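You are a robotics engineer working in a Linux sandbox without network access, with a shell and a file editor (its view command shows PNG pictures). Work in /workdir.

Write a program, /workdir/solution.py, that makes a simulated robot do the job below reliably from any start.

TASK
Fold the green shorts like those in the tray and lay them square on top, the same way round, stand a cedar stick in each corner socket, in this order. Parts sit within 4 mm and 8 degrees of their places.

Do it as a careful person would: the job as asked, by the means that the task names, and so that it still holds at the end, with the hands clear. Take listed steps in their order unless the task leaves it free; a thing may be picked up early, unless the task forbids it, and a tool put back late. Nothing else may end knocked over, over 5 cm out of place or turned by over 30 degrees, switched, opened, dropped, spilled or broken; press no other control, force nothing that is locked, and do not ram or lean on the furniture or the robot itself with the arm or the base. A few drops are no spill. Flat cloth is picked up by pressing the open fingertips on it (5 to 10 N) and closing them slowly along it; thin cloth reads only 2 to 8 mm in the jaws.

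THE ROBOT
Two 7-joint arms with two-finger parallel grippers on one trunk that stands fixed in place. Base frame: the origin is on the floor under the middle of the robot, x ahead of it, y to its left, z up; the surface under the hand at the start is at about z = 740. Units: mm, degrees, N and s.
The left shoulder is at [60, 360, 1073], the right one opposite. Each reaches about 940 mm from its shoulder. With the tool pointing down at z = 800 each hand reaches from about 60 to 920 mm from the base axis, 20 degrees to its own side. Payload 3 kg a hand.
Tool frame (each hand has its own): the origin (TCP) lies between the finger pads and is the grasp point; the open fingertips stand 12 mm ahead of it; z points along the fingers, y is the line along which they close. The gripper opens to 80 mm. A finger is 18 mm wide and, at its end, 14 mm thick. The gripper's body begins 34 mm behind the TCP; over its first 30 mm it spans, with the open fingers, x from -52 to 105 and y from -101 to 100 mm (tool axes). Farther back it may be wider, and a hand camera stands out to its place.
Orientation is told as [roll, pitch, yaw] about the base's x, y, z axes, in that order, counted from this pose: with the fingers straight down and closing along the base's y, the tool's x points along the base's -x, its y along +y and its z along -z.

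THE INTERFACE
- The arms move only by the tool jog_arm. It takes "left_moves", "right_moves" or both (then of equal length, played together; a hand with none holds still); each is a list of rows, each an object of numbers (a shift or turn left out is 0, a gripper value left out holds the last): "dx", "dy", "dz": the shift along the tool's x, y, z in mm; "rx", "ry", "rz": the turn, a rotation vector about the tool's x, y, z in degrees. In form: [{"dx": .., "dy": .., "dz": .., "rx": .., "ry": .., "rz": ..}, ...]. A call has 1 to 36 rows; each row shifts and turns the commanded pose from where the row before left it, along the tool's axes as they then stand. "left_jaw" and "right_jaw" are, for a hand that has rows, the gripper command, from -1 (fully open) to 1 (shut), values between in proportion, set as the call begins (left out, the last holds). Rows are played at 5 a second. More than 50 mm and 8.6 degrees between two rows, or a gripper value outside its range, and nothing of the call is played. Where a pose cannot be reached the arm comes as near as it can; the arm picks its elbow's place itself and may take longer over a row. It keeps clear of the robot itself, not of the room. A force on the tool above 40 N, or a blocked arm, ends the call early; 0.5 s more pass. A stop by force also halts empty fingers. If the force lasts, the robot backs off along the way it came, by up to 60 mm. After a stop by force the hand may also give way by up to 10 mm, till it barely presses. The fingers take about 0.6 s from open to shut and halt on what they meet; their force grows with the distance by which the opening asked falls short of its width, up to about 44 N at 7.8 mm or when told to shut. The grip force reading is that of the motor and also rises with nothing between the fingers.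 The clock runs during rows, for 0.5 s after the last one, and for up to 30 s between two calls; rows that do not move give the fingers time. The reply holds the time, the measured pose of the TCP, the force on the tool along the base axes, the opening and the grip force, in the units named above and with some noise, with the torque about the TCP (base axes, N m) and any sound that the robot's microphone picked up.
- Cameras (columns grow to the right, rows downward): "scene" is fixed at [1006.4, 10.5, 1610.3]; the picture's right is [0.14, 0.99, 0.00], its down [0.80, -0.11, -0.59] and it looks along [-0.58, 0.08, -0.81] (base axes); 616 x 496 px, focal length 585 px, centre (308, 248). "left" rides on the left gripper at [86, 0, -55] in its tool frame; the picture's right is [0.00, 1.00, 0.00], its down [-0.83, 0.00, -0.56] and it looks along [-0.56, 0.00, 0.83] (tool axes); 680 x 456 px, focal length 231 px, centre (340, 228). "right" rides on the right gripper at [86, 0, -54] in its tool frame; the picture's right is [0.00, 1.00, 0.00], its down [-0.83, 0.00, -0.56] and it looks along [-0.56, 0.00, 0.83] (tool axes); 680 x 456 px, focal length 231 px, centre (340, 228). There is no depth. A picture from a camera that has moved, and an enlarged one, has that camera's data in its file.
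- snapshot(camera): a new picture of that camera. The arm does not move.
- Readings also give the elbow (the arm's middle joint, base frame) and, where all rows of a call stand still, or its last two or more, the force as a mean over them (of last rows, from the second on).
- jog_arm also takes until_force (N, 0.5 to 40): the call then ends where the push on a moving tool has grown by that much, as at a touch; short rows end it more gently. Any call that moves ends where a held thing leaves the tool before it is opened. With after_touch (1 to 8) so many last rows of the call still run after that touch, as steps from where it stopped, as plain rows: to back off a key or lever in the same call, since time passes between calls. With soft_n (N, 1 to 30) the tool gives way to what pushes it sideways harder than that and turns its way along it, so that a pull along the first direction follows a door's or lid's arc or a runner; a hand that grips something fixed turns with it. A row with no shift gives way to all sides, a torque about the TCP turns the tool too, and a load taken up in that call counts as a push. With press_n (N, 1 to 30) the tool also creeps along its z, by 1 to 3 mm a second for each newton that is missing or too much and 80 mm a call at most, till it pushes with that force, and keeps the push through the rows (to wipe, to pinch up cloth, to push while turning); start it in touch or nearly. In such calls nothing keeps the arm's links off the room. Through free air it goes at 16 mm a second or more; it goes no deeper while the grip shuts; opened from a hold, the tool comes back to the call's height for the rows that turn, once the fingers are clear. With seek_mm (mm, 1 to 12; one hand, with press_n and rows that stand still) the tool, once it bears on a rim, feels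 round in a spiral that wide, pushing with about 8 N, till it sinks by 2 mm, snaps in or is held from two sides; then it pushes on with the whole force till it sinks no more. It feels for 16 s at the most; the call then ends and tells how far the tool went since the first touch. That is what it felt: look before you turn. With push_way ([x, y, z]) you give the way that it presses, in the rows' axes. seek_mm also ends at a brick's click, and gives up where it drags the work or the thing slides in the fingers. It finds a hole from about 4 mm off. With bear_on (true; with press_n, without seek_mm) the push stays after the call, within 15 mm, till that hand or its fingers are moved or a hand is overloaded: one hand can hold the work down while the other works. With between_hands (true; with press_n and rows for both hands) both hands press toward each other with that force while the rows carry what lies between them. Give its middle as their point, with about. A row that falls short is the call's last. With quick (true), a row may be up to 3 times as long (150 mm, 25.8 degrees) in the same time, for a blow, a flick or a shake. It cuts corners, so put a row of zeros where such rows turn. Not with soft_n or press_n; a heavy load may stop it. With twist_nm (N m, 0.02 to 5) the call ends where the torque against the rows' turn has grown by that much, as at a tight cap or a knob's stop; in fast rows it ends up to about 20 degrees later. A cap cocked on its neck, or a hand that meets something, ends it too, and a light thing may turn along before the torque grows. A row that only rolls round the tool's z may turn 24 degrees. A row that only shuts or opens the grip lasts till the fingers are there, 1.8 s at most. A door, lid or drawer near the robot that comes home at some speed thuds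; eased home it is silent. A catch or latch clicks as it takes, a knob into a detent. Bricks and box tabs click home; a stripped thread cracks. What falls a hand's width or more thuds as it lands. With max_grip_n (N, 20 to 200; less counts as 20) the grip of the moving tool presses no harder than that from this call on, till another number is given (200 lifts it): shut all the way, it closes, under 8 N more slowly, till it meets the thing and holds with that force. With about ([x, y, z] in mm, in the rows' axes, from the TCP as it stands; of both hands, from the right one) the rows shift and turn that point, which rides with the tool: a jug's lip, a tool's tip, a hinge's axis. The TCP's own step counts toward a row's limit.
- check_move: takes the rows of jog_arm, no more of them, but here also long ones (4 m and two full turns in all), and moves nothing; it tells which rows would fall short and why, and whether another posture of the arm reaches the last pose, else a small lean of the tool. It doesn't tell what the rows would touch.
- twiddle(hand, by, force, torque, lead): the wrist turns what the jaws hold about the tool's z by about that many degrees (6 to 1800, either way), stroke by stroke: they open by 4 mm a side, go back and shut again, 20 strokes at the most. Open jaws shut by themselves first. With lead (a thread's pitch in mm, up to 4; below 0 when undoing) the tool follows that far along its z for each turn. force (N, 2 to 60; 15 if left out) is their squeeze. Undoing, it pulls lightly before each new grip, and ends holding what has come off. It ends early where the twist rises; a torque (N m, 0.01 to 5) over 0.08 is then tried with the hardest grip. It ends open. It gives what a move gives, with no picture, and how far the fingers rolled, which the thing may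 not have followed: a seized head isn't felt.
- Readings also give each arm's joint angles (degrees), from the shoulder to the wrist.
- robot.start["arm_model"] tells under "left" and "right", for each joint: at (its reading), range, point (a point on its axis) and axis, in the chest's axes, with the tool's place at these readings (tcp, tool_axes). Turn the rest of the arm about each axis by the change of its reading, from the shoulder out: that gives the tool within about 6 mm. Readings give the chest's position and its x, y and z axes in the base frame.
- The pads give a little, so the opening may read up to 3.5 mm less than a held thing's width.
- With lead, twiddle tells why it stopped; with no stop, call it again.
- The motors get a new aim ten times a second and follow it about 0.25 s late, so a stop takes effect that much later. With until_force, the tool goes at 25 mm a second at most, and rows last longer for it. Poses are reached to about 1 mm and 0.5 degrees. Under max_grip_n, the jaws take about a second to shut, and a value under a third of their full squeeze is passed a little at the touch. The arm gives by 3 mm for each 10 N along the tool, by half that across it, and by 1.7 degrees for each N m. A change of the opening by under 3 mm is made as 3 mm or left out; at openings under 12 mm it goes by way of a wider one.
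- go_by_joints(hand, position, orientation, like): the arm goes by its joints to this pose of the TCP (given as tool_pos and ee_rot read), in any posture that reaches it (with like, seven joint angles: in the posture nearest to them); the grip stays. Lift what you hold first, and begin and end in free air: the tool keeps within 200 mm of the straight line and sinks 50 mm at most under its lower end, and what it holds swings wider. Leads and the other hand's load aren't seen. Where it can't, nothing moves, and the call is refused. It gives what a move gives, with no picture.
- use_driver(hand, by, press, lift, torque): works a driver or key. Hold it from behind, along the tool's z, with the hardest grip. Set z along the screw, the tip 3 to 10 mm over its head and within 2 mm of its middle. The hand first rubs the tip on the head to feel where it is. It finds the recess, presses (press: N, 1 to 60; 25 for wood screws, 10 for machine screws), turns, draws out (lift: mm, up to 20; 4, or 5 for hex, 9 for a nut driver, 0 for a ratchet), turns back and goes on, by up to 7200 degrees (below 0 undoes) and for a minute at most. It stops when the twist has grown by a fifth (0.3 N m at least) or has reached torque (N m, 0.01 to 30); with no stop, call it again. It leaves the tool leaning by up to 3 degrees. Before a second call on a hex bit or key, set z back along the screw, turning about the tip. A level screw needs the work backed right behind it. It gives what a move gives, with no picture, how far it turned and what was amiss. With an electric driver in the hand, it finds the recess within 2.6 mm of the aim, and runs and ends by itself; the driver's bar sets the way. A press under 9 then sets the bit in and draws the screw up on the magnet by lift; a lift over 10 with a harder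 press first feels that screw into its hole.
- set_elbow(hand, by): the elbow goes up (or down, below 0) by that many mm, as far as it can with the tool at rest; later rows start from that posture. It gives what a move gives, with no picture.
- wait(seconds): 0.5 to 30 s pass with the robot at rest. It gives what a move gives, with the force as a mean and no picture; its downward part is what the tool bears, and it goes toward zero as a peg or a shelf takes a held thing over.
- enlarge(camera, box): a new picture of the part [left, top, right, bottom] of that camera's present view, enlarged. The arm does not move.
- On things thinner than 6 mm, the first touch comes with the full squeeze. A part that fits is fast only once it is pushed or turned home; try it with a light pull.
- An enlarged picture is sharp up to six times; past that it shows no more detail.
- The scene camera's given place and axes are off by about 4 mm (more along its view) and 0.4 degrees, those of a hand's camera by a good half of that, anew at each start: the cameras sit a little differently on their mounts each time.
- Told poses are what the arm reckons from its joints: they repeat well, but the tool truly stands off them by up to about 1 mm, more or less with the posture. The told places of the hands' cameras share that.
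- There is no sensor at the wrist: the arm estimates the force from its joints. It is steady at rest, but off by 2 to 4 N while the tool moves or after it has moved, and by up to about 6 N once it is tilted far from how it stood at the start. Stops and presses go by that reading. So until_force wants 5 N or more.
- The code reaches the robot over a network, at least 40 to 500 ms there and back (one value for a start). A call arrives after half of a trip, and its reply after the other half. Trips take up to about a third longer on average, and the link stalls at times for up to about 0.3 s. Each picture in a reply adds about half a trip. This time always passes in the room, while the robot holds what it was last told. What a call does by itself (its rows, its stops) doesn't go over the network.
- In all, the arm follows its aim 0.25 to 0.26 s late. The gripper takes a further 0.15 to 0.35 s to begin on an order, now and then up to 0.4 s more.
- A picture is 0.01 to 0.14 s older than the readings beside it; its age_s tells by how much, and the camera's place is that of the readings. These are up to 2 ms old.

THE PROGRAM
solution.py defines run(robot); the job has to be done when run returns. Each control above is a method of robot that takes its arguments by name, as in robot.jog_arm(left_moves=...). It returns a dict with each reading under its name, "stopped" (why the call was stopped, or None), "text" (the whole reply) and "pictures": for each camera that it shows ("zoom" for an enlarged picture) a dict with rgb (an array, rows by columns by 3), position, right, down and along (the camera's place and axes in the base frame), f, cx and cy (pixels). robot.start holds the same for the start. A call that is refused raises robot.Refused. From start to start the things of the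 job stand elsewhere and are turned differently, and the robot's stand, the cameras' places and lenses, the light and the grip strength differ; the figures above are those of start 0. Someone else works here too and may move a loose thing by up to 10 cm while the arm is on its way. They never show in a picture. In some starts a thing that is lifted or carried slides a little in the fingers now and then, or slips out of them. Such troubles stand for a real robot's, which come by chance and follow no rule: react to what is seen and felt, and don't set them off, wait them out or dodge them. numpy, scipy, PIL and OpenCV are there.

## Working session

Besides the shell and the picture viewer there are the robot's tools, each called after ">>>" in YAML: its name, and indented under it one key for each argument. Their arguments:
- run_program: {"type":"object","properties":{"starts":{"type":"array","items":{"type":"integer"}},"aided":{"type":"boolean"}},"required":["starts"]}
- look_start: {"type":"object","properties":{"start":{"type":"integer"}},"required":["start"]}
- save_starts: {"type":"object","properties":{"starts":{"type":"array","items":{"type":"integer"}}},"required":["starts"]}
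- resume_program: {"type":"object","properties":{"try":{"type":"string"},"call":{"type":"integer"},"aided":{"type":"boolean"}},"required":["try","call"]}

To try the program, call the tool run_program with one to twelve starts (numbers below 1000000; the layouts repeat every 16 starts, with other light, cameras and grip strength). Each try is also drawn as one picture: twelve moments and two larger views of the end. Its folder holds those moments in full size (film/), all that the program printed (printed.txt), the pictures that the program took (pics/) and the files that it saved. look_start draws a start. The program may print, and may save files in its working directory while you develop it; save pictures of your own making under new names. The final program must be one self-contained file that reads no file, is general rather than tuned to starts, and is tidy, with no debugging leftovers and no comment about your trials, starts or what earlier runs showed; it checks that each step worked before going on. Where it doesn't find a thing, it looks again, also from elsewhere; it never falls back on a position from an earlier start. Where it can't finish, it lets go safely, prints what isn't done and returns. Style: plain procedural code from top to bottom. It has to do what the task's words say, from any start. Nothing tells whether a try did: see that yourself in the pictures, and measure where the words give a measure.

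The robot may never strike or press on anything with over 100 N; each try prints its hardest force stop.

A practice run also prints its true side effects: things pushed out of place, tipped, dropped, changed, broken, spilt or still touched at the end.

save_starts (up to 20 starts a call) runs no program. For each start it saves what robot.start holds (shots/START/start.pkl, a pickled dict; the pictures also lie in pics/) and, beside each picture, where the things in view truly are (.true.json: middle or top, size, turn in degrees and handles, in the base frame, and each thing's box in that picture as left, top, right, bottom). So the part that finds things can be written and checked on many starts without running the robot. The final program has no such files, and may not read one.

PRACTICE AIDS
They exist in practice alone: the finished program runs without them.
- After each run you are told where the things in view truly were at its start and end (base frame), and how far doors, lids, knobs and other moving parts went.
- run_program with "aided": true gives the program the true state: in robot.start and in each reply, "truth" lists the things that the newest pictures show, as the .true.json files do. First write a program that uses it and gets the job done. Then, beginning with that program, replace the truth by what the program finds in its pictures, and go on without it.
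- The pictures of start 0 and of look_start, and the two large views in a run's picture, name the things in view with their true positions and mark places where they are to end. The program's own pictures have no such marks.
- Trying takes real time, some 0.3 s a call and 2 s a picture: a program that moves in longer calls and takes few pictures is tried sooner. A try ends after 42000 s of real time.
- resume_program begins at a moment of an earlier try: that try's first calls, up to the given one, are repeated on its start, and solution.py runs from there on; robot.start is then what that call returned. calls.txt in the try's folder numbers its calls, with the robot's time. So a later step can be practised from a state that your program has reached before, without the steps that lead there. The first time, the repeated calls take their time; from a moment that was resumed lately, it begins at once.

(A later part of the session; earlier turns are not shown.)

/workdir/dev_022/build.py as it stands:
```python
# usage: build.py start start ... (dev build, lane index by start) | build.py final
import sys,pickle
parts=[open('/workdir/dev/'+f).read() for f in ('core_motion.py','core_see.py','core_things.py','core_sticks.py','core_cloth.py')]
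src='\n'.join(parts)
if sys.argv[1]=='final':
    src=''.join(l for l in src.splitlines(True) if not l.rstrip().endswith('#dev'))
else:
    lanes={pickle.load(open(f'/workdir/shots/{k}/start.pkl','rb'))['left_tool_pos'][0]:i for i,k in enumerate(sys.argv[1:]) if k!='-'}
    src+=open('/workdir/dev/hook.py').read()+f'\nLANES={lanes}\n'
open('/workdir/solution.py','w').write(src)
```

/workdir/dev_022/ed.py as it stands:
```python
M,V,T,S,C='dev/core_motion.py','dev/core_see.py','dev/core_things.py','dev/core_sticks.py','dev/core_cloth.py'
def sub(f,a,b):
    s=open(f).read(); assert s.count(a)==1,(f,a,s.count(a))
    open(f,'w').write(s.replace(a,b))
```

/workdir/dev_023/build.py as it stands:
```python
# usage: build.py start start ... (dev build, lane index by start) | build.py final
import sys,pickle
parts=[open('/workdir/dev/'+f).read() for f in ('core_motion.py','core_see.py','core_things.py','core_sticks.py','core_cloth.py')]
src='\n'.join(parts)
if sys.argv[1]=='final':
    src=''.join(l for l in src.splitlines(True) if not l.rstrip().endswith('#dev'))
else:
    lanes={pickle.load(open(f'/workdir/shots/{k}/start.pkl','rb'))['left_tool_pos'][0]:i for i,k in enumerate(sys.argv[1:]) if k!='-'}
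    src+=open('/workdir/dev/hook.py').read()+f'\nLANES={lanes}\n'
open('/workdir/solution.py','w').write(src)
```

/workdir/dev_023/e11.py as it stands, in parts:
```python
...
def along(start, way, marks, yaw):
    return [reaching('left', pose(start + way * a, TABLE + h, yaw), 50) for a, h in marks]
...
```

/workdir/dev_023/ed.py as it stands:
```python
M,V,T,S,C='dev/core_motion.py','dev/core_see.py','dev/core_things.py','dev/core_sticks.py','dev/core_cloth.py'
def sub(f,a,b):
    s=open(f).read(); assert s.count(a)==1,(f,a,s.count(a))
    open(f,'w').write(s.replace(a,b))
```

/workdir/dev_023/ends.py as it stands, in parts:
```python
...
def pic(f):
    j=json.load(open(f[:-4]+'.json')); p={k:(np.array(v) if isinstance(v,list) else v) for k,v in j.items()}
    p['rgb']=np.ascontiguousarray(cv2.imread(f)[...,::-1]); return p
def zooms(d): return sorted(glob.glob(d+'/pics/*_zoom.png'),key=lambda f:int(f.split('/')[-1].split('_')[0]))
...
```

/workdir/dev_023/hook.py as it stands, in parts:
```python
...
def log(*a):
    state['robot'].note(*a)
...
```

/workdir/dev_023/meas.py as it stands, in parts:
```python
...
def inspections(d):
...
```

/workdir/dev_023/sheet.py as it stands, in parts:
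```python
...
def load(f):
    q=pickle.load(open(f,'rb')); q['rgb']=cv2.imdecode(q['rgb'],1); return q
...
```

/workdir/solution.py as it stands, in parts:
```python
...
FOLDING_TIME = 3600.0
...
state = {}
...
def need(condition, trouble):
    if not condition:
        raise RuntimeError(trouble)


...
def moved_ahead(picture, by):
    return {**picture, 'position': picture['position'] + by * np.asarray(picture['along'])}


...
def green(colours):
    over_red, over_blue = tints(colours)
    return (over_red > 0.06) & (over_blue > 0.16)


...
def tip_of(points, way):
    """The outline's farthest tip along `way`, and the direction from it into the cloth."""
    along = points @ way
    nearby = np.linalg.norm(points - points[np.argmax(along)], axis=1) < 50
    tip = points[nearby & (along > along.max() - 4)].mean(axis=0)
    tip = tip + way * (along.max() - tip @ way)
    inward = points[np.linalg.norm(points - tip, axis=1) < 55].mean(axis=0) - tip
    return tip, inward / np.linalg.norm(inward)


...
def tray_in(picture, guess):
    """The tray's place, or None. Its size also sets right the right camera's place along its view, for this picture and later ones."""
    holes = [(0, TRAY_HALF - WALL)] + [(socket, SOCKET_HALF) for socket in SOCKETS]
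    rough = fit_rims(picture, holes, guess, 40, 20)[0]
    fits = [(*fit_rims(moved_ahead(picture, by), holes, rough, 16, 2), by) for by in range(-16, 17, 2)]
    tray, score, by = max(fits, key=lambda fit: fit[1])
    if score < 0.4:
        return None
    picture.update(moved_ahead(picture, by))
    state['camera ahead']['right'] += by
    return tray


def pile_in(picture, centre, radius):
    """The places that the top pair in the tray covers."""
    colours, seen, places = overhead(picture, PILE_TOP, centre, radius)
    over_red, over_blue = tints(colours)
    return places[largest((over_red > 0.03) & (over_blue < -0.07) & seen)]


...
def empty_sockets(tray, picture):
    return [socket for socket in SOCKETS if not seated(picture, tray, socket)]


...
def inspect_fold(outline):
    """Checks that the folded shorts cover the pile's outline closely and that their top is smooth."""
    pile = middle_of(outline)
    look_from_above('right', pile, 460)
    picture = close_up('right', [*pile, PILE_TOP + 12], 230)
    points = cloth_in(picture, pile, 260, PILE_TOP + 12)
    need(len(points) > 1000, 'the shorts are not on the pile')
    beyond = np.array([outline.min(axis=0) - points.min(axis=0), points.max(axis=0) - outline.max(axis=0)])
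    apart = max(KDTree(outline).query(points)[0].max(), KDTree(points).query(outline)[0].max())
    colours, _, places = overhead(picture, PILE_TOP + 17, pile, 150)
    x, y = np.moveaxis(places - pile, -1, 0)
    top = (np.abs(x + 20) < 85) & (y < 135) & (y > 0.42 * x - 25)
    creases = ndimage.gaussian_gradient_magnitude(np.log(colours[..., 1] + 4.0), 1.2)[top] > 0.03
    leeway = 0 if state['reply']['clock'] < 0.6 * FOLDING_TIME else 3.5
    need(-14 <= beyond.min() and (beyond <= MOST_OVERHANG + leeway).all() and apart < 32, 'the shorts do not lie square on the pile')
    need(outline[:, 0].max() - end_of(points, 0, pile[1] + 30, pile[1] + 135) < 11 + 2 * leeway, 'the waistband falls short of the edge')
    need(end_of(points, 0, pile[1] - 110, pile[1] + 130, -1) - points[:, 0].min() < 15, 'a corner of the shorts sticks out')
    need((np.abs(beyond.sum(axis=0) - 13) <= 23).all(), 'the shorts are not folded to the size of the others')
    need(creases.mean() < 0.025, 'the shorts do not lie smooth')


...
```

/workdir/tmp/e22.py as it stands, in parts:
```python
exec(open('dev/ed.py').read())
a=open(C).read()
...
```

View /workdir/tmp/a.png

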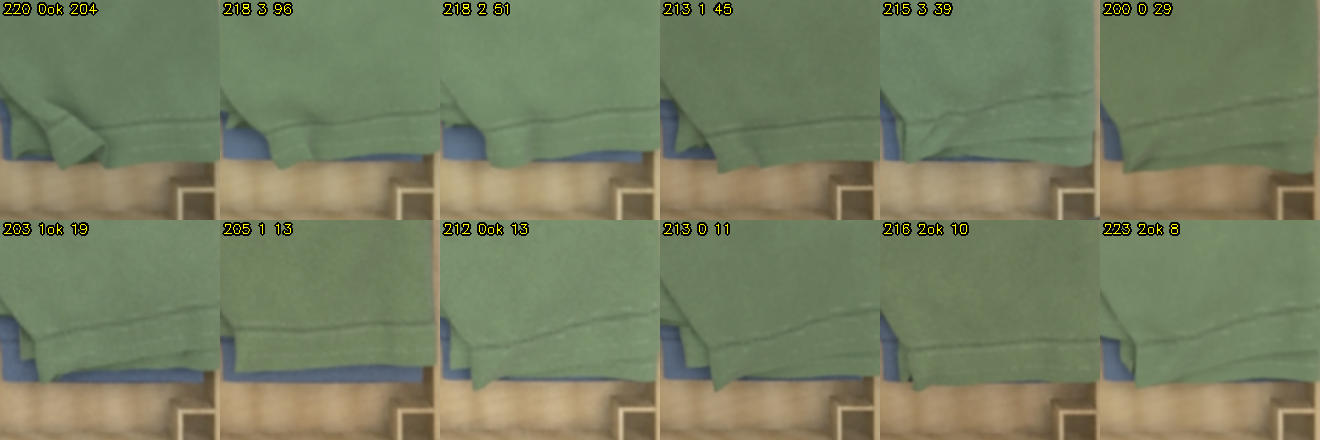

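```bash
cd /workdir && python - <<'E'
exec(open('dev/ed.py').read())
sub(V,'''    nearby = np.linalg.norm(points - points[np.argmax(along)], axis=1) < 50
    tip = points[nearby & (along > along.max() - 4)].mean(axis=0)
''','''    ends = points[along > along.max() - 4]
    tip = ends[np.argmin(np.linalg.norm(ends - ends.mean(axis=0), axis=1))]
''')
sub(T,'rough, 16, 2), by) for by in range(-16, 17, 2)]','rough, 16, 1), by) for by in range(-12, 13, 2)]')
sub(C,'''    creases = ndimage.gaussian_gradient_magnitude(np.log(colours[..., 1] + 4.0), 1.2)[top] > 0.03
''','''    band = (x > 65) & (np.abs(y - 85) < 50) & ndimage.binary_erosion(green(colours), iterations=4, border_value=1)
    light = np.log(colours[..., 1] + 4.0)
    creases = ndimage.gaussian_gradient_magnitude(light, 1.2)[top] > 0.03
    kinks = np.abs(ndimage.gaussian_filter(light, 1.2, order=(0, 1)))[band] > 0.02
''')
sub(C,"need(creases.mean() < 0.025, ","need(creases.mean() < 0.025 and kinks.sum() < 110, ")
sub(C,"0.6 * FOLDING_TIME","FOLDING_TIME / 2")
E
python dev/build.py 9; python tmp/f10.py 12 2>&1 | tail -1 | cut -c1-200; python dev/build.py final; python - <<'E'
import sys; sys.path.insert(0,'/workdir/dev'); sys.path.insert(0,'/workdir')
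from meas import *
import solution as S, pickle
S.state['reply']={'clock':0}; S.look_from_above=lambda *a,**k:None
for d in sorted(glob.glob('/workdir/runs/023*')):
    p,B,f=inspections(d)[-1]; S.close_up=lambda *a:p
    try: S.inspect_fold(B); r='ok'
    except RuntimeError as e: r=str(e)[-22:]
    print(d[-3:],r,end='; ')
z=zooms('/workdir/runs/023_start222'); S.state['camera ahead']={'right':0}
for f in (z[0],z[5],z[-1]):
    p=S.moved_ahead(pic(f),S.state['camera ahead']['right']); t=S.tray_in(p,np.array([680,-290,0.])); print(t.round(1),S.state['camera ahead'],len(S.empty_sockets(t,p)),np.ptp(S.pile_in(p,t[:2],260),axis=0) if f==z[0] else '')
st=pickle.load(open('/workdir/shots/0/start.pkl','rb')); print({k:type(v).__name__ for k,v in st['pictures']['right'].items()})
E
grep -c "#dev" solution.py
```

```text
 .slide_tra .find_tray .run520.0
212 ok; 213 ok; 214 ok; 215 ok; 216 ok; 217 ok; 218 ok; 219 ok; 220 orts do not lie smooth; 221 ok; 222 ok; 223 ok; [ 6.892e+02 -3.036e+02  2.000e-01] {'right': -10} 4 [266. 300.]
[ 6.899e+02 -3.038e+02  2.000e-01] {'right': -8} 4 
[ 6.961e+02 -3.096e+02  5.000e-01] {'right': -8} 0 
{'position': 'ndarray', 'right': 'ndarray', 'down': 'ndarray', 'along': 'ndarray', 'f': 'float', 'cx': 'float', 'cy': 'float', 'age_s': 'float', 'rgb': 'ndarray'}
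0
```

>>> run_program:
  starts: [320,321,322,323,324,325,326,327,329,331,332,334]
  aided: false

```text
start 320: the program ran to its end; ended at 2541 s after 1033 calls; force stops 1, the hardest at 40 N; side effects: none; picture: runs/024_start320/film.png
truly, at the start (base frame, mm): green shorts middle [628.0, 281.0, 765.0], its own corners (two of the hem, then the upper outer ends) [[675.0, 215.0, 741.0], [645.0, 353.0, 741.0], [623.0, 319.0, 773.0], [645.0, 284.0, 750.0]], the middle of its top edge [637.0, 391.0, 751.0], 25% lying open; cedar stick middle [456.0, -48.0, 771.0], turned -107.0 degrees; cedar stick middle [465.0, -102.0, 771.0], turned -147.0 degrees; cedar stick middle [451.0, 175.0, 771.0], turned 14.0 degrees; cedar stick middle [491.0, -277.0, 771.0], turned 28.0 degrees; folded blue shorts middle [736.0, -148.0, 770.0], turned -89.0 degrees; folded beige shorts middle [720.0, -159.0, 754.0], turned -91.0 degrees; storage tray middle [735.0, -150.0, 758.0], turned -90.0 degrees
truly, at the end (base frame, mm): green shorts middle [718.0, -118.0, 788.0], its own corners (two of the hem, then the upper outer ends) [[773.0, -301.0, 787.0], [772.0, -282.0, 814.0], [863.0, -142.0, 809.0], [857.0, -161.0, 794.0]], the middle of its top edge [866.0, 14.0, 774.0], 31% lying open; cedar stick middle [554.0, -302.0, 777.0], turned 0.0 degrees; cedar stick middle [910.0, -305.0, 777.0], turned 179.0 degrees; cedar stick middle [556.0, 6.0, 777.0], turned 90.0 degrees; cedar stick middle [913.0, 3.0, 777.0], turned 179.0 degrees; folded blue shorts middle [732.0, -148.0, 770.0], turned -90.0 degrees; folded beige shorts middle [717.0, -159.0, 754.0], turned -91.0 degrees; storage tray middle [733.0, -149.0, 758.0], turned -91.0 degrees
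The fold has to be started again: the first corner is bunched
The fold has to be started again: the shorts do not lie square on the pile
The fold has to be started again: the shorts do not lie square on the pile
The fold has to be started again: the shorts do not lie square on the pile
The fold has to be started again: the first corner is bunched
The fold has to be started again: the waistband falls short of the edge
The fold has to be started again: the shorts do not lie square on the pile
The fold has to be started again: the first corner is bunched
The fold has to be started again: the shorts do not lie square on the pile

start 321: the program ran to its end; ended at 804 s after 360 calls; force stops 0; side effects: none; picture: runs/024_start321/film.png
truly, at the start (base frame, mm): green shorts middle [729.0, 333.0, 765.0], its own corners (two of the hem, then the upper outer ends) [[780.0, 269.0, 741.0], [744.0, 406.0, 741.0], [723.0, 371.0, 773.0], [747.0, 337.0, 750.0]], the middle of its top edge [735.0, 443.0, 751.0], 25% lying open; cedar stick middle [458.0, -45.0, 771.0], turned -158.0 degrees; cedar stick middle [485.0, -179.0, 771.0], turned -23.0 degrees; cedar stick middle [454.0, -109.0, 771.0], turned 21.0 degrees; cedar stick middle [472.0, -314.0, 771.0], turned 139.0 degrees; folded blue shorts middle [736.0, -148.0, 770.0], turned -89.0 degrees; folded beige shorts middle [720.0, -159.0, 754.0], turned -91.0 degrees; storage tray middle [735.0, -150.0, 758.0], turned -90.0 degrees
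truly, at the end (base frame, mm): green shorts middle [714.0, -127.0, 788.0], its own corners (two of the hem, then the upper outer ends) [[760.0, -286.0, 795.0], [744.0, -318.0, 795.0], [864.0, -168.0, 803.0], [855.0, -161.0, 786.0]], the middle of its top edge [866.0, 12.0, 787.0], 30% lying open; cedar stick middle [557.0, 6.0, 777.0], turned 0.0 degrees; cedar stick middle [912.0, -306.0, 777.0], turned 90.0 degrees; cedar stick middle [556.0, -300.0, 777.0], turned 180.0 degrees; cedar stick middle [916.0, 2.0, 777.0], turned 179.0 degrees; folded blue shorts middle [735.0, -148.0, 770.0], turned -90.0 degrees; folded beige shorts middle [719.0, -160.0, 754.0], turned -91.0 degrees; storage tray middle [735.0, -150.0, 758.0], turned -91.0 degrees
The fold has to be started again: the cloth slipped or a hand was stopped
The fold has to be started again: the shorts do not lie flat
The fold has to be started again: the first corner is bunched

start 322: the program ran to its end; ended at 643 s after 265 calls; force stops 0; side effects: none; picture: runs/024_start322/film.png
truly, at the start (base frame, mm): green shorts middle [731.0, 193.0, 765.0], its own corners (two of the hem, then the upper outer ends) [[780.0, 128.0, 741.0], [746.0, 265.0, 741.0], [726.0, 231.0, 773.0], [749.0, 197.0, 750.0]], the middle of its top edge [738.0, 303.0, 751.0], 25% lying open; cedar stick middle [549.0, 1.0, 771.0], turned 148.0 degrees; cedar stick middle [494.0, 9.0, 771.0], turned -130.0 degrees; cedar stick middle [478.0, -338.0, 771.0], turned -103.0 degrees; cedar stick middle [458.0, -260.0, 771.0], turned 73.0 degrees; folded blue shorts middle [736.0, -248.0, 770.0], turned -89.0 degrees; folded beige shorts middle [720.0, -259.0, 754.0], turned -91.0 degrees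; storage tray middle [735.0, -250.0, 758.0], turned -90.0 degrees
truly, at the end (base frame, mm): green shorts middle [725.0, -227.0, 788.0], its own corners (two of the hem, then the upper outer ends) [[774.0, -405.0, 788.0], [773.0, -408.0, 803.0], [875.0, -251.0, 816.0], [864.0, -265.0, 788.0]], the middle of its top edge [869.0, -84.0, 776.0], 31% lying open; cedar stick middle [556.0, -98.0, 777.0], turned -90.0 degrees; cedar stick middle [556.0, -405.0, 777.0], turned 0.0 degrees; cedar stick middle [912.0, -95.0, 777.0], turned 0.0 degrees; cedar stick middle [915.0, -404.0, 777.0], turned -180.0 degrees; folded blue shorts middle [735.0, -249.0, 770.0], turned -89.0 degrees; folded beige shorts middle [720.0, -259.0, 754.0], turned -90.0 degrees; storage tray middle [734.0, -251.0, 758.0], turned -90.0 degrees

start 323: the program ran to its end; ended at 953 s after 381 calls; force stops 0; side effects: none; picture: runs/024_start323/film.png
truly, at the start (base frame, mm): green shorts middle [689.0, 146.0, 765.0], its own corners (two of the hem, then the upper outer ends) [[697.0, 65.0, 741.0], [740.0, 199.0, 741.0], [705.0, 181.0, 773.0], [706.0, 140.0, 750.0]], the middle of its top edge [753.0, 236.0, 751.0], 25% lying open; cedar stick middle [588.0, 4.0, 771.0], turned 108.0 degrees; cedar stick middle [444.0, -179.0, 771.0], turned -70.0 degrees; cedar stick middle [477.0, -463.0, 771.0], turned 144.0 degrees; cedar stick middle [498.0, -402.0, 771.0], turned -67.0 degrees; folded blue shorts middle [736.0, -298.0, 770.0], turned -89.0 degrees; folded beige shorts middle [720.0, -309.0, 754.0], turned -91.0 degrees; storage tray middle [735.0, -300.0, 758.0], turned -90.0 degrees
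truly, at the end (base frame, mm): green shorts middle [722.0, -275.0, 789.0], its own corners (two of the hem, then the upper outer ends) [[778.0, -442.0, 801.0], [790.0, -441.0, 781.0], [863.0, -319.0, 786.0], [870.0, -309.0, 809.0]], the middle of its top edge [862.0, -134.0, 794.0], 29% lying open; cedar stick middle [558.0, -149.0, 777.0], turned -90.0 degrees; cedar stick middle [557.0, -456.0, 777.0], turned 90.0 degrees; cedar stick middle [914.0, -147.0, 777.0], turned -90.0 degrees; cedar stick middle [915.0, -453.0, 777.0], turned 90.0 degrees; folded blue shorts middle [736.0, -299.0, 770.0], turned -89.0 degrees; folded beige shorts middle [721.0, -310.0, 754.0], turned -91.0 degrees; storage tray middle [735.0, -301.0, 758.0], turned -90.0 degrees
The fold has to be started again: the shorts do not lie square on the pile

start 324: the program ran to its end; ended at 653 s after 285 calls; force stops 0; side effects: none; picture: runs/024_start324/film.png
truly, at the start (base frame, mm): green shorts middle [672.0, 314.0, 765.0], its own corners (two of the hem, then the upper outer ends) [[681.0, 233.0, 741.0], [721.0, 369.0, 741.0], [686.0, 349.0, 773.0], [689.0, 308.0, 750.0]], the middle of its top edge [733.0, 405.0, 751.0], 25% lying open; cedar stick middle [413.0, -273.0, 771.0], turned 174.0 degrees; cedar stick middle [450.0, 24.0, 771.0], turned -94.0 degrees; cedar stick middle [431.0, -187.0, 771.0], turned -157.0 degrees; cedar stick middle [403.0, -97.0, 771.0], turned 63.0 degrees; folded blue shorts middle [686.0, -198.0, 770.0], turned -89.0 degrees; folded beige shorts middle [670.0, -209.0, 754.0], turned -91.0 degrees; storage tray middle [685.0, -200.0, 758.0], turned -90.0 degrees
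truly, at the end (base frame, mm): green shorts middle [668.0, -175.0, 789.0], its own corners (two of the hem, then the upper outer ends) [[740.0, -355.0, 794.0], [722.0, -343.0, 793.0], [813.0, -211.0, 802.0], [796.0, -206.0, 791.0]], the middle of its top edge [805.0, -33.0, 782.0], 30% lying open; cedar stick middle [866.0, -47.0, 777.0], turned -91.0 degrees; cedar stick middle [507.0, -42.0, 777.0], turned -90.0 degrees; cedar stick middle [863.0, -353.0, 777.0], turned -1.0 degrees; cedar stick middle [506.0, -350.0, 777.0], turned 180.0 degrees; folded blue shorts middle [686.0, -197.0, 770.0], turned -90.0 degrees; folded beige shorts middle [670.0, -208.0, 754.0], turned -91.0 degrees; storage tray middle [685.0, -198.0, 758.0], turned -91.0 degrees

start 325: the program ran to its end; ended at 621 s after 279 calls; force stops 0; side effects: none; picture: runs/024_start325/film.png
truly, at the start (base frame, mm): green shorts middle [621.0, 341.0, 765.0], its own corners (two of the hem, then the upper outer ends) [[640.0, 262.0, 741.0], [664.0, 401.0, 741.0], [632.0, 378.0, 773.0], [639.0, 338.0, 750.0]], the middle of its top edge [672.0, 439.0, 751.0], 25% lying open; cedar stick middle [404.0, -62.0, 771.0], turned -96.0 degrees; cedar stick middle [423.0, -200.0, 771.0], turned 123.0 degrees; cedar stick middle [511.0, 68.0, 771.0], turned 6.0 degrees; cedar stick middle [446.0, -334.0, 771.0], turned 35.0 degrees; folded blue shorts middle [686.0, -198.0, 770.0], turned -89.0 degrees; folded beige shorts middle [670.0, -209.0, 754.0], turned -91.0 degrees; storage tray middle [685.0, -200.0, 758.0], turned -90.0 degrees
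truly, at the end (base frame, mm): green shorts middle [671.0, -176.0, 790.0], its own corners (two of the hem, then the upper outer ends) [[718.0, -364.0, 784.0], [743.0, -332.0, 783.0], [806.0, -223.0, 805.0], [790.0, -176.0, 786.0]], the middle of its top edge [817.0, -41.0, 792.0], 30% lying open; cedar stick middle [506.0, -351.0, 777.0], turned 0.0 degrees; cedar stick middle [862.0, -356.0, 777.0], turned -180.0 degrees; cedar stick middle [507.0, -44.0, 777.0], turned 180.0 degrees; cedar stick middle [866.0, -48.0, 777.0], turned 90.0 degrees; folded blue shorts middle [686.0, -199.0, 770.0], turned -90.0 degrees; folded beige shorts middle [670.0, -211.0, 754.0], turned -91.0 degrees; storage tray middle [685.0, -201.0, 758.0], turned -91.0 degrees

start 326: the program ran to its end; ended at 958 s after 401 calls; force stops 0; side effects: none; picture: runs/024_start326/film.png
truly, at the start (base frame, mm): green shorts middle [744.0, 178.0, 765.0], its own corners (two of the hem, then the upper outer ends) [[739.0, 97.0, 741.0], [803.0, 223.0, 741.0], [765.0, 211.0, 773.0], [760.0, 170.0, 750.0]], the middle of its top edge [821.0, 257.0, 751.0], 25% lying open; cedar stick middle [514.0, -158.0, 771.0], turned -68.0 degrees; cedar stick middle [526.0, -476.0, 771.0], turned -129.0 degrees; cedar stick middle [543.0, -237.0, 771.0], turned 85.0 degrees; cedar stick middle [542.0, -392.0, 771.0], turned 163.0 degrees
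truly, at the end (base frame, mm): green shorts middle [769.0, -273.0, 789.0], its own corners (two of the hem, then the upper outer ends) [[786.0, -457.0, 783.0], [845.0, -446.0, 792.0], [903.0, -330.0, 788.0], [925.0, -298.0, 792.0]], the middle of its top edge [905.0, -134.0, 782.0], 30% lying open; cedar stick middle [607.0, -148.0, 777.0], turned 90.0 degrees; cedar stick middle [963.0, -145.0, 777.0], turned -180.0 degrees; cedar stick middle [608.0, -455.0, 777.0], turned 90.0 degrees; cedar stick middle [965.0, -452.0, 777.0], turned -180.0 degrees; folded blue shorts middle [786.0, -297.0, 770.0], turned -89.0 degrees; folded beige shorts middle [770.0, -308.0, 754.0], turned -90.0 degrees; storage tray middle [784.0, -299.0, 758.0], turned -90.0 degrees
The fold has to be started again: the cloth slipped from a hand
The fold has to be started again: the shorts do not lie square on the pile

start 327: the program ran to its end; ended at 627 s after 267 calls; force stops 0; side effects: none; picture: runs/024_start327/film.png
truly, at the start (base frame, mm): green shorts middle [683.0, 333.0, 765.0], its own corners (two of the hem, then the upper outer ends) [[736.0, 272.0, 741.0], [694.0, 406.0, 741.0], [676.0, 371.0, 773.0], [701.0, 338.0, 750.0]], the middle of its top edge [684.0, 444.0, 751.0], 25% lying open; cedar stick middle [413.0, 158.0, 771.0], turned 158.0 degrees; cedar stick middle [412.0, -39.0, 771.0], turned -1.0 degrees; cedar stick middle [402.0, -188.0, 771.0], turned -20.0 degrees; cedar stick middle [409.0, -292.0, 771.0], turned 178.0 degrees; folded blue shorts middle [686.0, -98.0, 770.0], turned -89.0 degrees; folded beige shorts middle [670.0, -109.0, 754.0], turned -91.0 degrees; storage tray middle [685.0, -100.0, 758.0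], turned -90.0 degrees
truly, at the end (base frame, mm): green shorts middle [677.0, -70.0, 788.0], its own corners (two of the hem, then the upper outer ends) [[742.0, -259.0, 790.0], [729.0, -257.0, 787.0], [815.0, -113.0, 810.0], [818.0, -106.0, 789.0]], the middle of its top edge [821.0, 70.0, 792.0], 30% lying open; cedar stick middle [507.0, 55.0, 777.0], turned -90.0 degrees; cedar stick middle [508.0, -252.0, 777.0], turned 90.0 degrees; cedar stick middle [863.0, -255.0, 777.0], turned 0.0 degrees; cedar stick middle [867.0, 52.0, 777.0], turned -91.0 degrees; folded blue shorts middle [688.0, -99.0, 770.0], turned -90.0 degrees; storage tray middle [686.0, -100.0, 758.0], turned -90.0 degrees; folded beige shorts middle [672.0, -110.0, 754.0], turned -91.0 degrees

start 329: the program ran to its end; ended at 2886 s after 1065 calls; force stops 1, the hardest at 49 N; side effects: none; picture: runs/024_start329/film.png
truly, at the start (base frame, mm): green shorts middle [463.0, 287.0, 765.0], its own corners (two of the hem, then the upper outer ends) [[503.0, 216.0, 741.0], [488.0, 356.0, 741.0], [463.0, 325.0, 773.0], [481.0, 288.0, 750.0]], the middle of its top edge [485.0, 395.0, 751.0], 25% lying open; cedar stick middle [282.0, -164.0, 771.0], turned -129.0 degrees; cedar stick middle [252.0, -71.0, 771.0], turned -87.0 degrees; cedar stick middle [262.0, 116.0, 771.0], turned -14.0 degrees; cedar stick middle [236.0, -267.0, 771.0], turned 46.0 degrees; folded blue shorts middle [536.0, -148.0, 770.0], turned -89.0 degrees; folded beige shorts middle [520.0, -159.0, 754.0], turned -91.0 degrees; storage tray middle [535.0, -150.0, 758.0], turned -90.0 degrees
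truly, at the end (base frame, mm): green shorts middle [517.0, -130.0, 791.0], its own corners (two of the hem, then the upper outer ends) [[551.0, -315.0, 781.0], [585.0, -309.0, 783.0], [647.0, -180.0, 793.0], [671.0, -146.0, 807.0]], the middle of its top edge [651.0, 4.0, 779.0], 30% lying open; cedar stick middle [713.0, -307.0, 777.0], turned -1.0 degrees; cedar stick middle [355.0, -300.0, 777.0], turned 89.0 degrees; cedar stick middle [357.0, 7.0, 777.0], turned -90.0 degrees; cedar stick middle [716.0, 0.0, 777.0], turned -1.0 degrees; folded blue shorts middle [535.0, -149.0, 770.0], turned -90.0 degrees; storage tray middle [535.0, -150.0, 758.0], turned -91.0 degrees; folded beige shorts middle [519.0, -160.0, 754.0], turned -91.0 degrees
The fold has to be started again: the shorts do not lie square on the pile
The fold has to be started again: the shorts do not lie square on the pile
The fold has to be started again: the shorts do not lie square on the pile
The fold has to be started again: the first corner is bunched
The fold has to be started again: the shorts do not lie square on the pile
The fold has to be started again: the shorts do not lie flat
The fold has to be started again: the shorts do not lie square on the pile
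The fold has to be started again: a corner of the shorts sticks out
The fold has to be started again: the first corner is bunched

start 331: the program ran to its end; ended at 650 s after 262 calls; force stops 0; side effects: none; picture: runs/024_start331/film.png
truly, at the start (base frame, mm): green shorts middle [556.0, 377.0, 765.0], its own corners (two of the hem, then the upper outer ends) [[611.0, 317.0, 741.0], [565.0, 450.0, 741.0], [547.0, 414.0, 773.0], [573.0, 382.0, 750.0]], the middle of its top edge [553.0, 487.0, 751.0], 25% lying open; cedar stick middle [308.0, -240.0, 771.0], turned 68.0 degrees; cedar stick middle [409.0, 78.0, 771.0], turned -10.0 degrees; cedar stick middle [332.0, -163.0, 771.0], turned -84.0 degrees; cedar stick middle [301.0, -25.0, 771.0], turned 142.0 degrees; folded blue shorts middle [586.0, -148.0, 770.0], turned -89.0 degrees; folded beige shorts middle [570.0, -159.0, 754.0], turned -91.0 degrees; storage tray middle [585.0, -150.0, 758.0], turned -90.0 degrees
truly, at the end (base frame, mm): green shorts middle [573.0, -128.0, 789.0], its own corners (two of the hem, then the upper outer ends) [[621.0, -287.0, 779.0], [641.0, -314.0, 787.0], [726.0, -153.0, 793.0], [695.0, -157.0, 780.0]], the middle of its top edge [716.0, 8.0, 779.0], 31% lying open; cedar stick middle [765.0, 2.0, 777.0], turned -1.0 degrees; cedar stick middle [405.0, 5.0, 777.0], turned -90.0 degrees; cedar stick middle [762.0, -304.0, 777.0], turned -90.0 degrees; cedar stick middle [406.0, -302.0, 777.0], turned 90.0 degrees; folded blue shorts middle [586.0, -148.0, 770.0], turned -90.0 degrees; storage tray middle [584.0, -150.0, 758.0], turned -90.0 degrees; folded beige shorts middle [570.0, -160.0, 754.0], turned -91.0 degrees

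start 332: the program ran to its end; ended at 562 s after 256 calls; force stops 0; side effects: none; picture: runs/024_start332/film.png
truly, at the start (base frame, mm): green shorts middle [681.0, 309.0, 765.0], its own corners (two of the hem, then the upper outer ends) [[699.0, 230.0, 741.0], [724.0, 369.0, 741.0], [692.0, 346.0, 773.0], [699.0, 306.0, 750.0]], the middle of its top edge [732.0, 407.0, 751.0], 25% lying open; cedar stick middle [536.0, -179.0, 771.0], turned -34.0 degrees; cedar stick middle [495.0, -247.0, 771.0], turned 117.0 degrees; cedar stick middle [534.0, -57.0, 771.0], turned 56.0 degrees; cedar stick middle [490.0, 107.0, 771.0], turned 56.0 degrees
truly, at the end (base frame, mm): green shorts middle [770.0, -76.0, 790.0], its own corners (two of the hem, then the upper outer ends) [[829.0, -238.0, 783.0], [823.0, -254.0, 785.0], [905.0, -99.0, 821.0], [894.0, -123.0, 796.0]], the middle of its top edge [911.0, 54.0, 779.0], 30% lying open; cedar stick middle [963.0, -255.0, 777.0], turned -1.0 degrees; cedar stick middle [964.0, 52.0, 777.0], turned 180.0 degrees; cedar stick middle [606.0, -252.0, 777.0], turned 180.0 degrees; cedar stick middle [606.0, 55.0, 777.0], turned 180.0 degrees; folded blue shorts middle [785.0, -99.0, 770.0], turned -90.0 degrees; folded beige shorts middle [769.0, -110.0, 754.0], turned -91.0 degrees; storage tray middle [784.0, -101.0, 758.0], turned -90.0 degrees

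start 334: the program ran to its end; ended at 672 s after 253 calls; force stops 0; side effects: none; picture: runs/024_start334/film.png
truly, at the start (base frame, mm): green shorts middle [569.0, 223.0, 765.0], its own corners (two of the hem, then the upper outer ends) [[581.0, 142.0, 741.0], [617.0, 279.0, 741.0], [583.0, 259.0, 773.0], [586.0, 218.0, 750.0]], the middle of its top edge [628.0, 316.0, 751.0], 25% lying open; cedar stick middle [447.0, -145.0, 771.0], turned 115.0 degrees; cedar stick middle [392.0, -155.0, 771.0], turned 10.0 degrees; cedar stick middle [451.0, -231.0, 771.0], turned -74.0 degrees; cedar stick middle [428.0, -301.0, 771.0], turned -135.0 degrees; folded blue shorts middle [686.0, -298.0, 770.0], turned -89.0 degrees; folded beige shorts middle [670.0, -309.0, 754.0], turned -91.0 degrees; storage tray middle [685.0, -300.0, 758.0], turned -90.0 degrees
truly, at the end (base frame, mm): green shorts middle [665.0, -280.0, 788.0], its own corners (two of the hem, then the upper outer ends) [[716.0, -448.0, 785.0], [695.0, -460.0, 789.0], [806.0, -314.0, 824.0], [806.0, -313.0, 787.0]], the middle of its top edge [810.0, -137.0, 786.0], 30% lying open; cedar stick middle [507.0, -149.0, 777.0], turned -90.0 degrees; cedar stick middle [506.0, -456.0, 777.0], turned -180.0 degrees; cedar stick middle [865.0, -452.0, 777.0], turned 90.0 degrees; cedar stick middle [863.0, -146.0, 777.0], turned 0.0 degrees; folded blue shorts middle [685.0, -298.0, 770.0], turned -89.0 degrees; folded beige shorts middle [670.0, -309.0, 754.0], turned -90.0 degrees; storage tray middle [685.0, -300.0, 758.0], turned -90.0 degrees
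```

```bash
cd /workdir && cmp solution.py runs/024_start320/solution.py && echo same && python dev/meas.py tmp/b.png runs/024_start* ; python dev/ends.py tmp/a.png 4 400 runs/024_start*; ls runs | tail -14
```

```text
same
320 rej size [-8. 11.] extreme -x,-y,+x,+y [-3. -4. -5. 16.] median -x,+x,+y [-9. -9. 12.]
320 rej size [-8. 19.] extreme -x,-y,+x,+y [-1. -2. -7. 22.] median -x,+x,+y [ -9. -13.  18.]
320 rej size [ 0. 13.] extreme -x,-y,+x,+y [-1. -4.  1. 18.] median -x,+x,+y [-7. -9. 12.]
320 rej size [-12.   9.] extreme -x,-y,+x,+y [  1.  -0. -13.  10.] median -x,+x,+y [ -3. -21.   8.]
320 rej size [ 4. 35.] extreme -x,-y,+x,+y [ 7. 22. -3. 14.] median -x,+x,+y [ -3. -11.  10.]
320 rej size [-2. 25.] extreme -x,-y,+x,+y [-1.  8. -1. 18.] median -x,+x,+y [ -7. -13.  10.]
320 ok  size [-4.  3.] extreme -x,-y,+x,+y [ -1. -10.  -3.  14.] median -x,+x,+y [-5. -5. 12.]
321 ok  size [ 2. 15.] extreme -x,-y,+x,+y [ 7. 12. -5.  4.] median -x,+x,+y [-1. -9. -2.]
322 ok  size [ 4. 13.] extreme -x,-y,+x,+y [-5.  8.  9.  6.] median -x,+x,+y [-11.  -3.  -0.]
323 rej size [ 8. 21.] extreme -x,-y,+x,+y [-1.  8.  9. 14.] median -x,+x,+y [-15.   3.  12.]
323 ok  size [ 2. -3.] extreme -x,-y,+x,+y [-1. -8.  3.  6.] median -x,+x,+y [ -5. -11.  -2.]
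324 ok  size [-10.   3.] extreme -x,-y,+x,+y [-1. -0. -9.  4.] median -x,+x,+y [ -5. -17.  -0.]
325 ok  size [-12.   5.] extreme -x,-y,+x,+y [-3.  2. -9.  4.] median -x,+x,+y [ -7. -13.  -2.]
326 rej size [-18.   7.] extreme -x,-y,+x,+y [ -5.  -4. -13.  12.] median -x,+x,+y [-11. -20.   4.]
326 ok  size [2. 3.] extreme -x,-y,+x,+y [ 1. -2.  1.  6.] median -x,+x,+y [-11. -13.   2.]
327 ok  size [-6. 17.] extreme -x,-y,+x,+y [-5.  6. -1. 12.] median -x,+x,+y [-13.  -9.   6.]
329 rej size [14. 21.] extreme -x,-y,+x,+y [-3.  6. 17. 16.] median -x,+x,+y [-15.   5.  14.]
329 rej size [ 6. 25.] extreme -x,-y,+x,+y [-1.  8.  7. 18.] median -x,+x,+y [-19.  -1.  16.]
329 rej size [16. 13.] extreme -x,-y,+x,+y [-5.  6. 21.  8.] median -x,+x,+y [-11.   5.  -0.]
329 rej size [ 8. 17.] extreme -x,-y,+x,+y [-3.  6. 11. 12.] median -x,+x,+y [-11.  -3.  10.]
329 rej size [20. -7.] extreme -x,-y,+x,+y [ -5. -18.  25.  12.] median -x,+x,+y [-13.  15.   6.]
329 rej size [ 4. 13.] extreme -x,-y,+x,+y [13.  4. -9. 10.] median -x,+x,+y [ -3. -11.  10.]
329 ok  size [6. 9.] extreme -x,-y,+x,+y [5. 8. 1. 2.] median -x,+x,+y [ -5. -13.  -0.]
331 ok  size [ 2. 15.] extreme -x,-y,+x,+y [ 1. 10.  1.  6.] median -x,+x,+y [-5. -7.  2.]
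332 ok  size [-2.  3.] extreme -x,-y,+x,+y [ 3. -0. -5.  4.] median -x,+x,+y [ -7. -11.  -0.]
334 ok  size [-4.  3.] extreme -x,-y,+x,+y [ 3.  4. -7. -0.] median -x,+x,+y [ -3. -13.  -4.]
320 blue [264. 298.] green [276. 320.] beyond -x,-y [10.  1.] +x,+y [ 2. 21.] out 21.0 bare 20.0
321 blue [266. 300.] green [280. 330.] beyond -x,-y [13. 22.] +x,+y [1. 8.] out 24.0 bare 22.0
322 blue [262. 298.] green [286. 330.] beyond -x,-y [ 5. 19.] +x,+y [19. 13.] out 21.0 bare 19.0
323 blue [266. 302.] green [282. 314.] beyond -x,-y [3. 1.] +x,+y [13. 11.] out 15.0 bare 16.0
324 blue [262. 298.] green [268. 318.] beyond -x,-y [7. 9.] +x,+y [-1. 11.] out 11.0 bare 19.0
325 blue [262. 298.] green [270. 320.] beyond -x,-y [ 7. 13.] +x,+y [1. 9.] out 13.0 bare 14.0
326 blue [262. 296.] green [282. 322.] beyond -x,-y [ 7. 12.] +x,+y [13. 14.] out 15.0 bare 16.0
327 blue [268. 304.] green [276. 334.] beyond -x,-y [ 0. 14.] +x,+y [ 8. 16.] out 18.0 bare 21.0
329 blue [266. 300.] green [284. 324.] beyond -x,-y [13. 18.] +x,+y [5. 6.] out 20.0 bare 21.0
331 blue [266. 300.] green [280. 330.] beyond -x,-y [ 7. 20.] +x,+y [ 7. 10.] out 21.0 bare 22.0
332 blue [264. 300.] green [282. 320.] beyond -x,-y [12. 10.] +x,+y [ 6. 10.] out 12.0 bare 16.0
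334 blue [262. 296.] green [274. 322.] beyond -x,-y [11. 16.] +x,+y [ 1. 10.] out 20.0 bare 15.0
023_start222
023_start223
024_start320
024_start321
024_start322
024_start323
024_start324
024_start325
024_start326
024_start327
024_start329
024_start331
024_start332
024_start334
```

View /workdir/tmp/a.png

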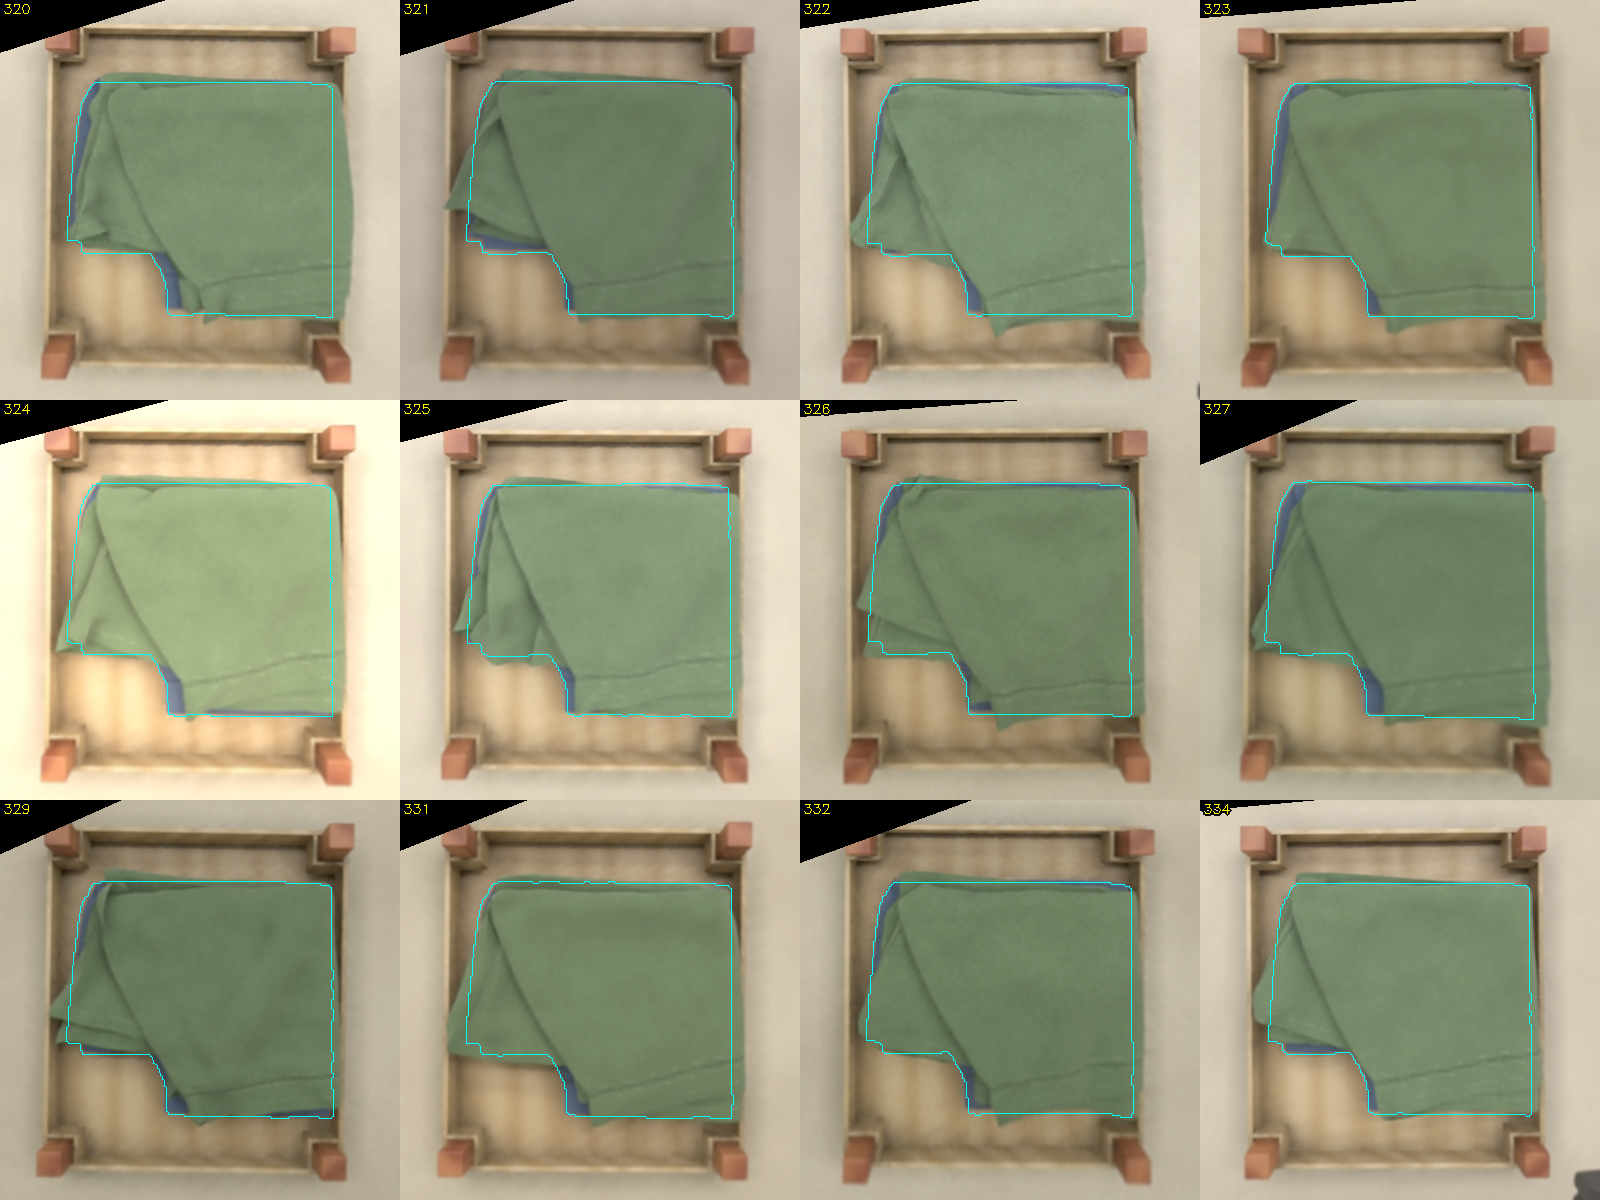

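```bash
cd /workdir && ls runs/024_start320 runs/024_start320/film; for s in 320 329; do echo == $s; grep -n -i -E "force|stop" runs/024_start$s/calls.txt | grep -i -v until_force | head -10; cat runs/024_start$s/printed.txt; done; wc -l solution.py
```

```text
runs/024_start320:
calls.txt
film
film.png
pics
printed.txt
solution.py

runs/024_start320/film:
00_0s.png
01_52s.png
02_133s.png
03_216s.png
04_358s.png
05_554s.png
06_858s.png
07_1060s.png
08_1313s.png
09_1617s.png
10_2216s.png
11_2541s.png
== 320
The fold has to be started again: the first corner is bunched
The fold has to be started again: the shorts do not lie square on the pile
The fold has to be started again: the shorts do not lie square on the pile
The fold has to be started again: the shorts do not lie square on the pile
The fold has to be started again: the first corner is bunched
The fold has to be started again: the waistband falls short of the edge
The fold has to be started again: the shorts do not lie square on the pile
The fold has to be started again: the first corner is bunched
The fold has to be started again: the shorts do not lie square on the pile
== 329
The fold has to be started again: the shorts do not lie square on the pile
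The fold has to be started again: the shorts do not lie square on the pile
The fold has to be started again: the shorts do not lie square on the pile
The fold has to be started again: the first corner is bunched
The fold has to be started again: the shorts do not lie square on the pile
The fold has to be started again: the shorts do not lie flat
The fold has to be started again: the shorts do not lie square on the pile
The fold has to be started again: a corner of the shorts sticks out
The fold has to be started again: the first corner is bunched
1202 solution.py
```

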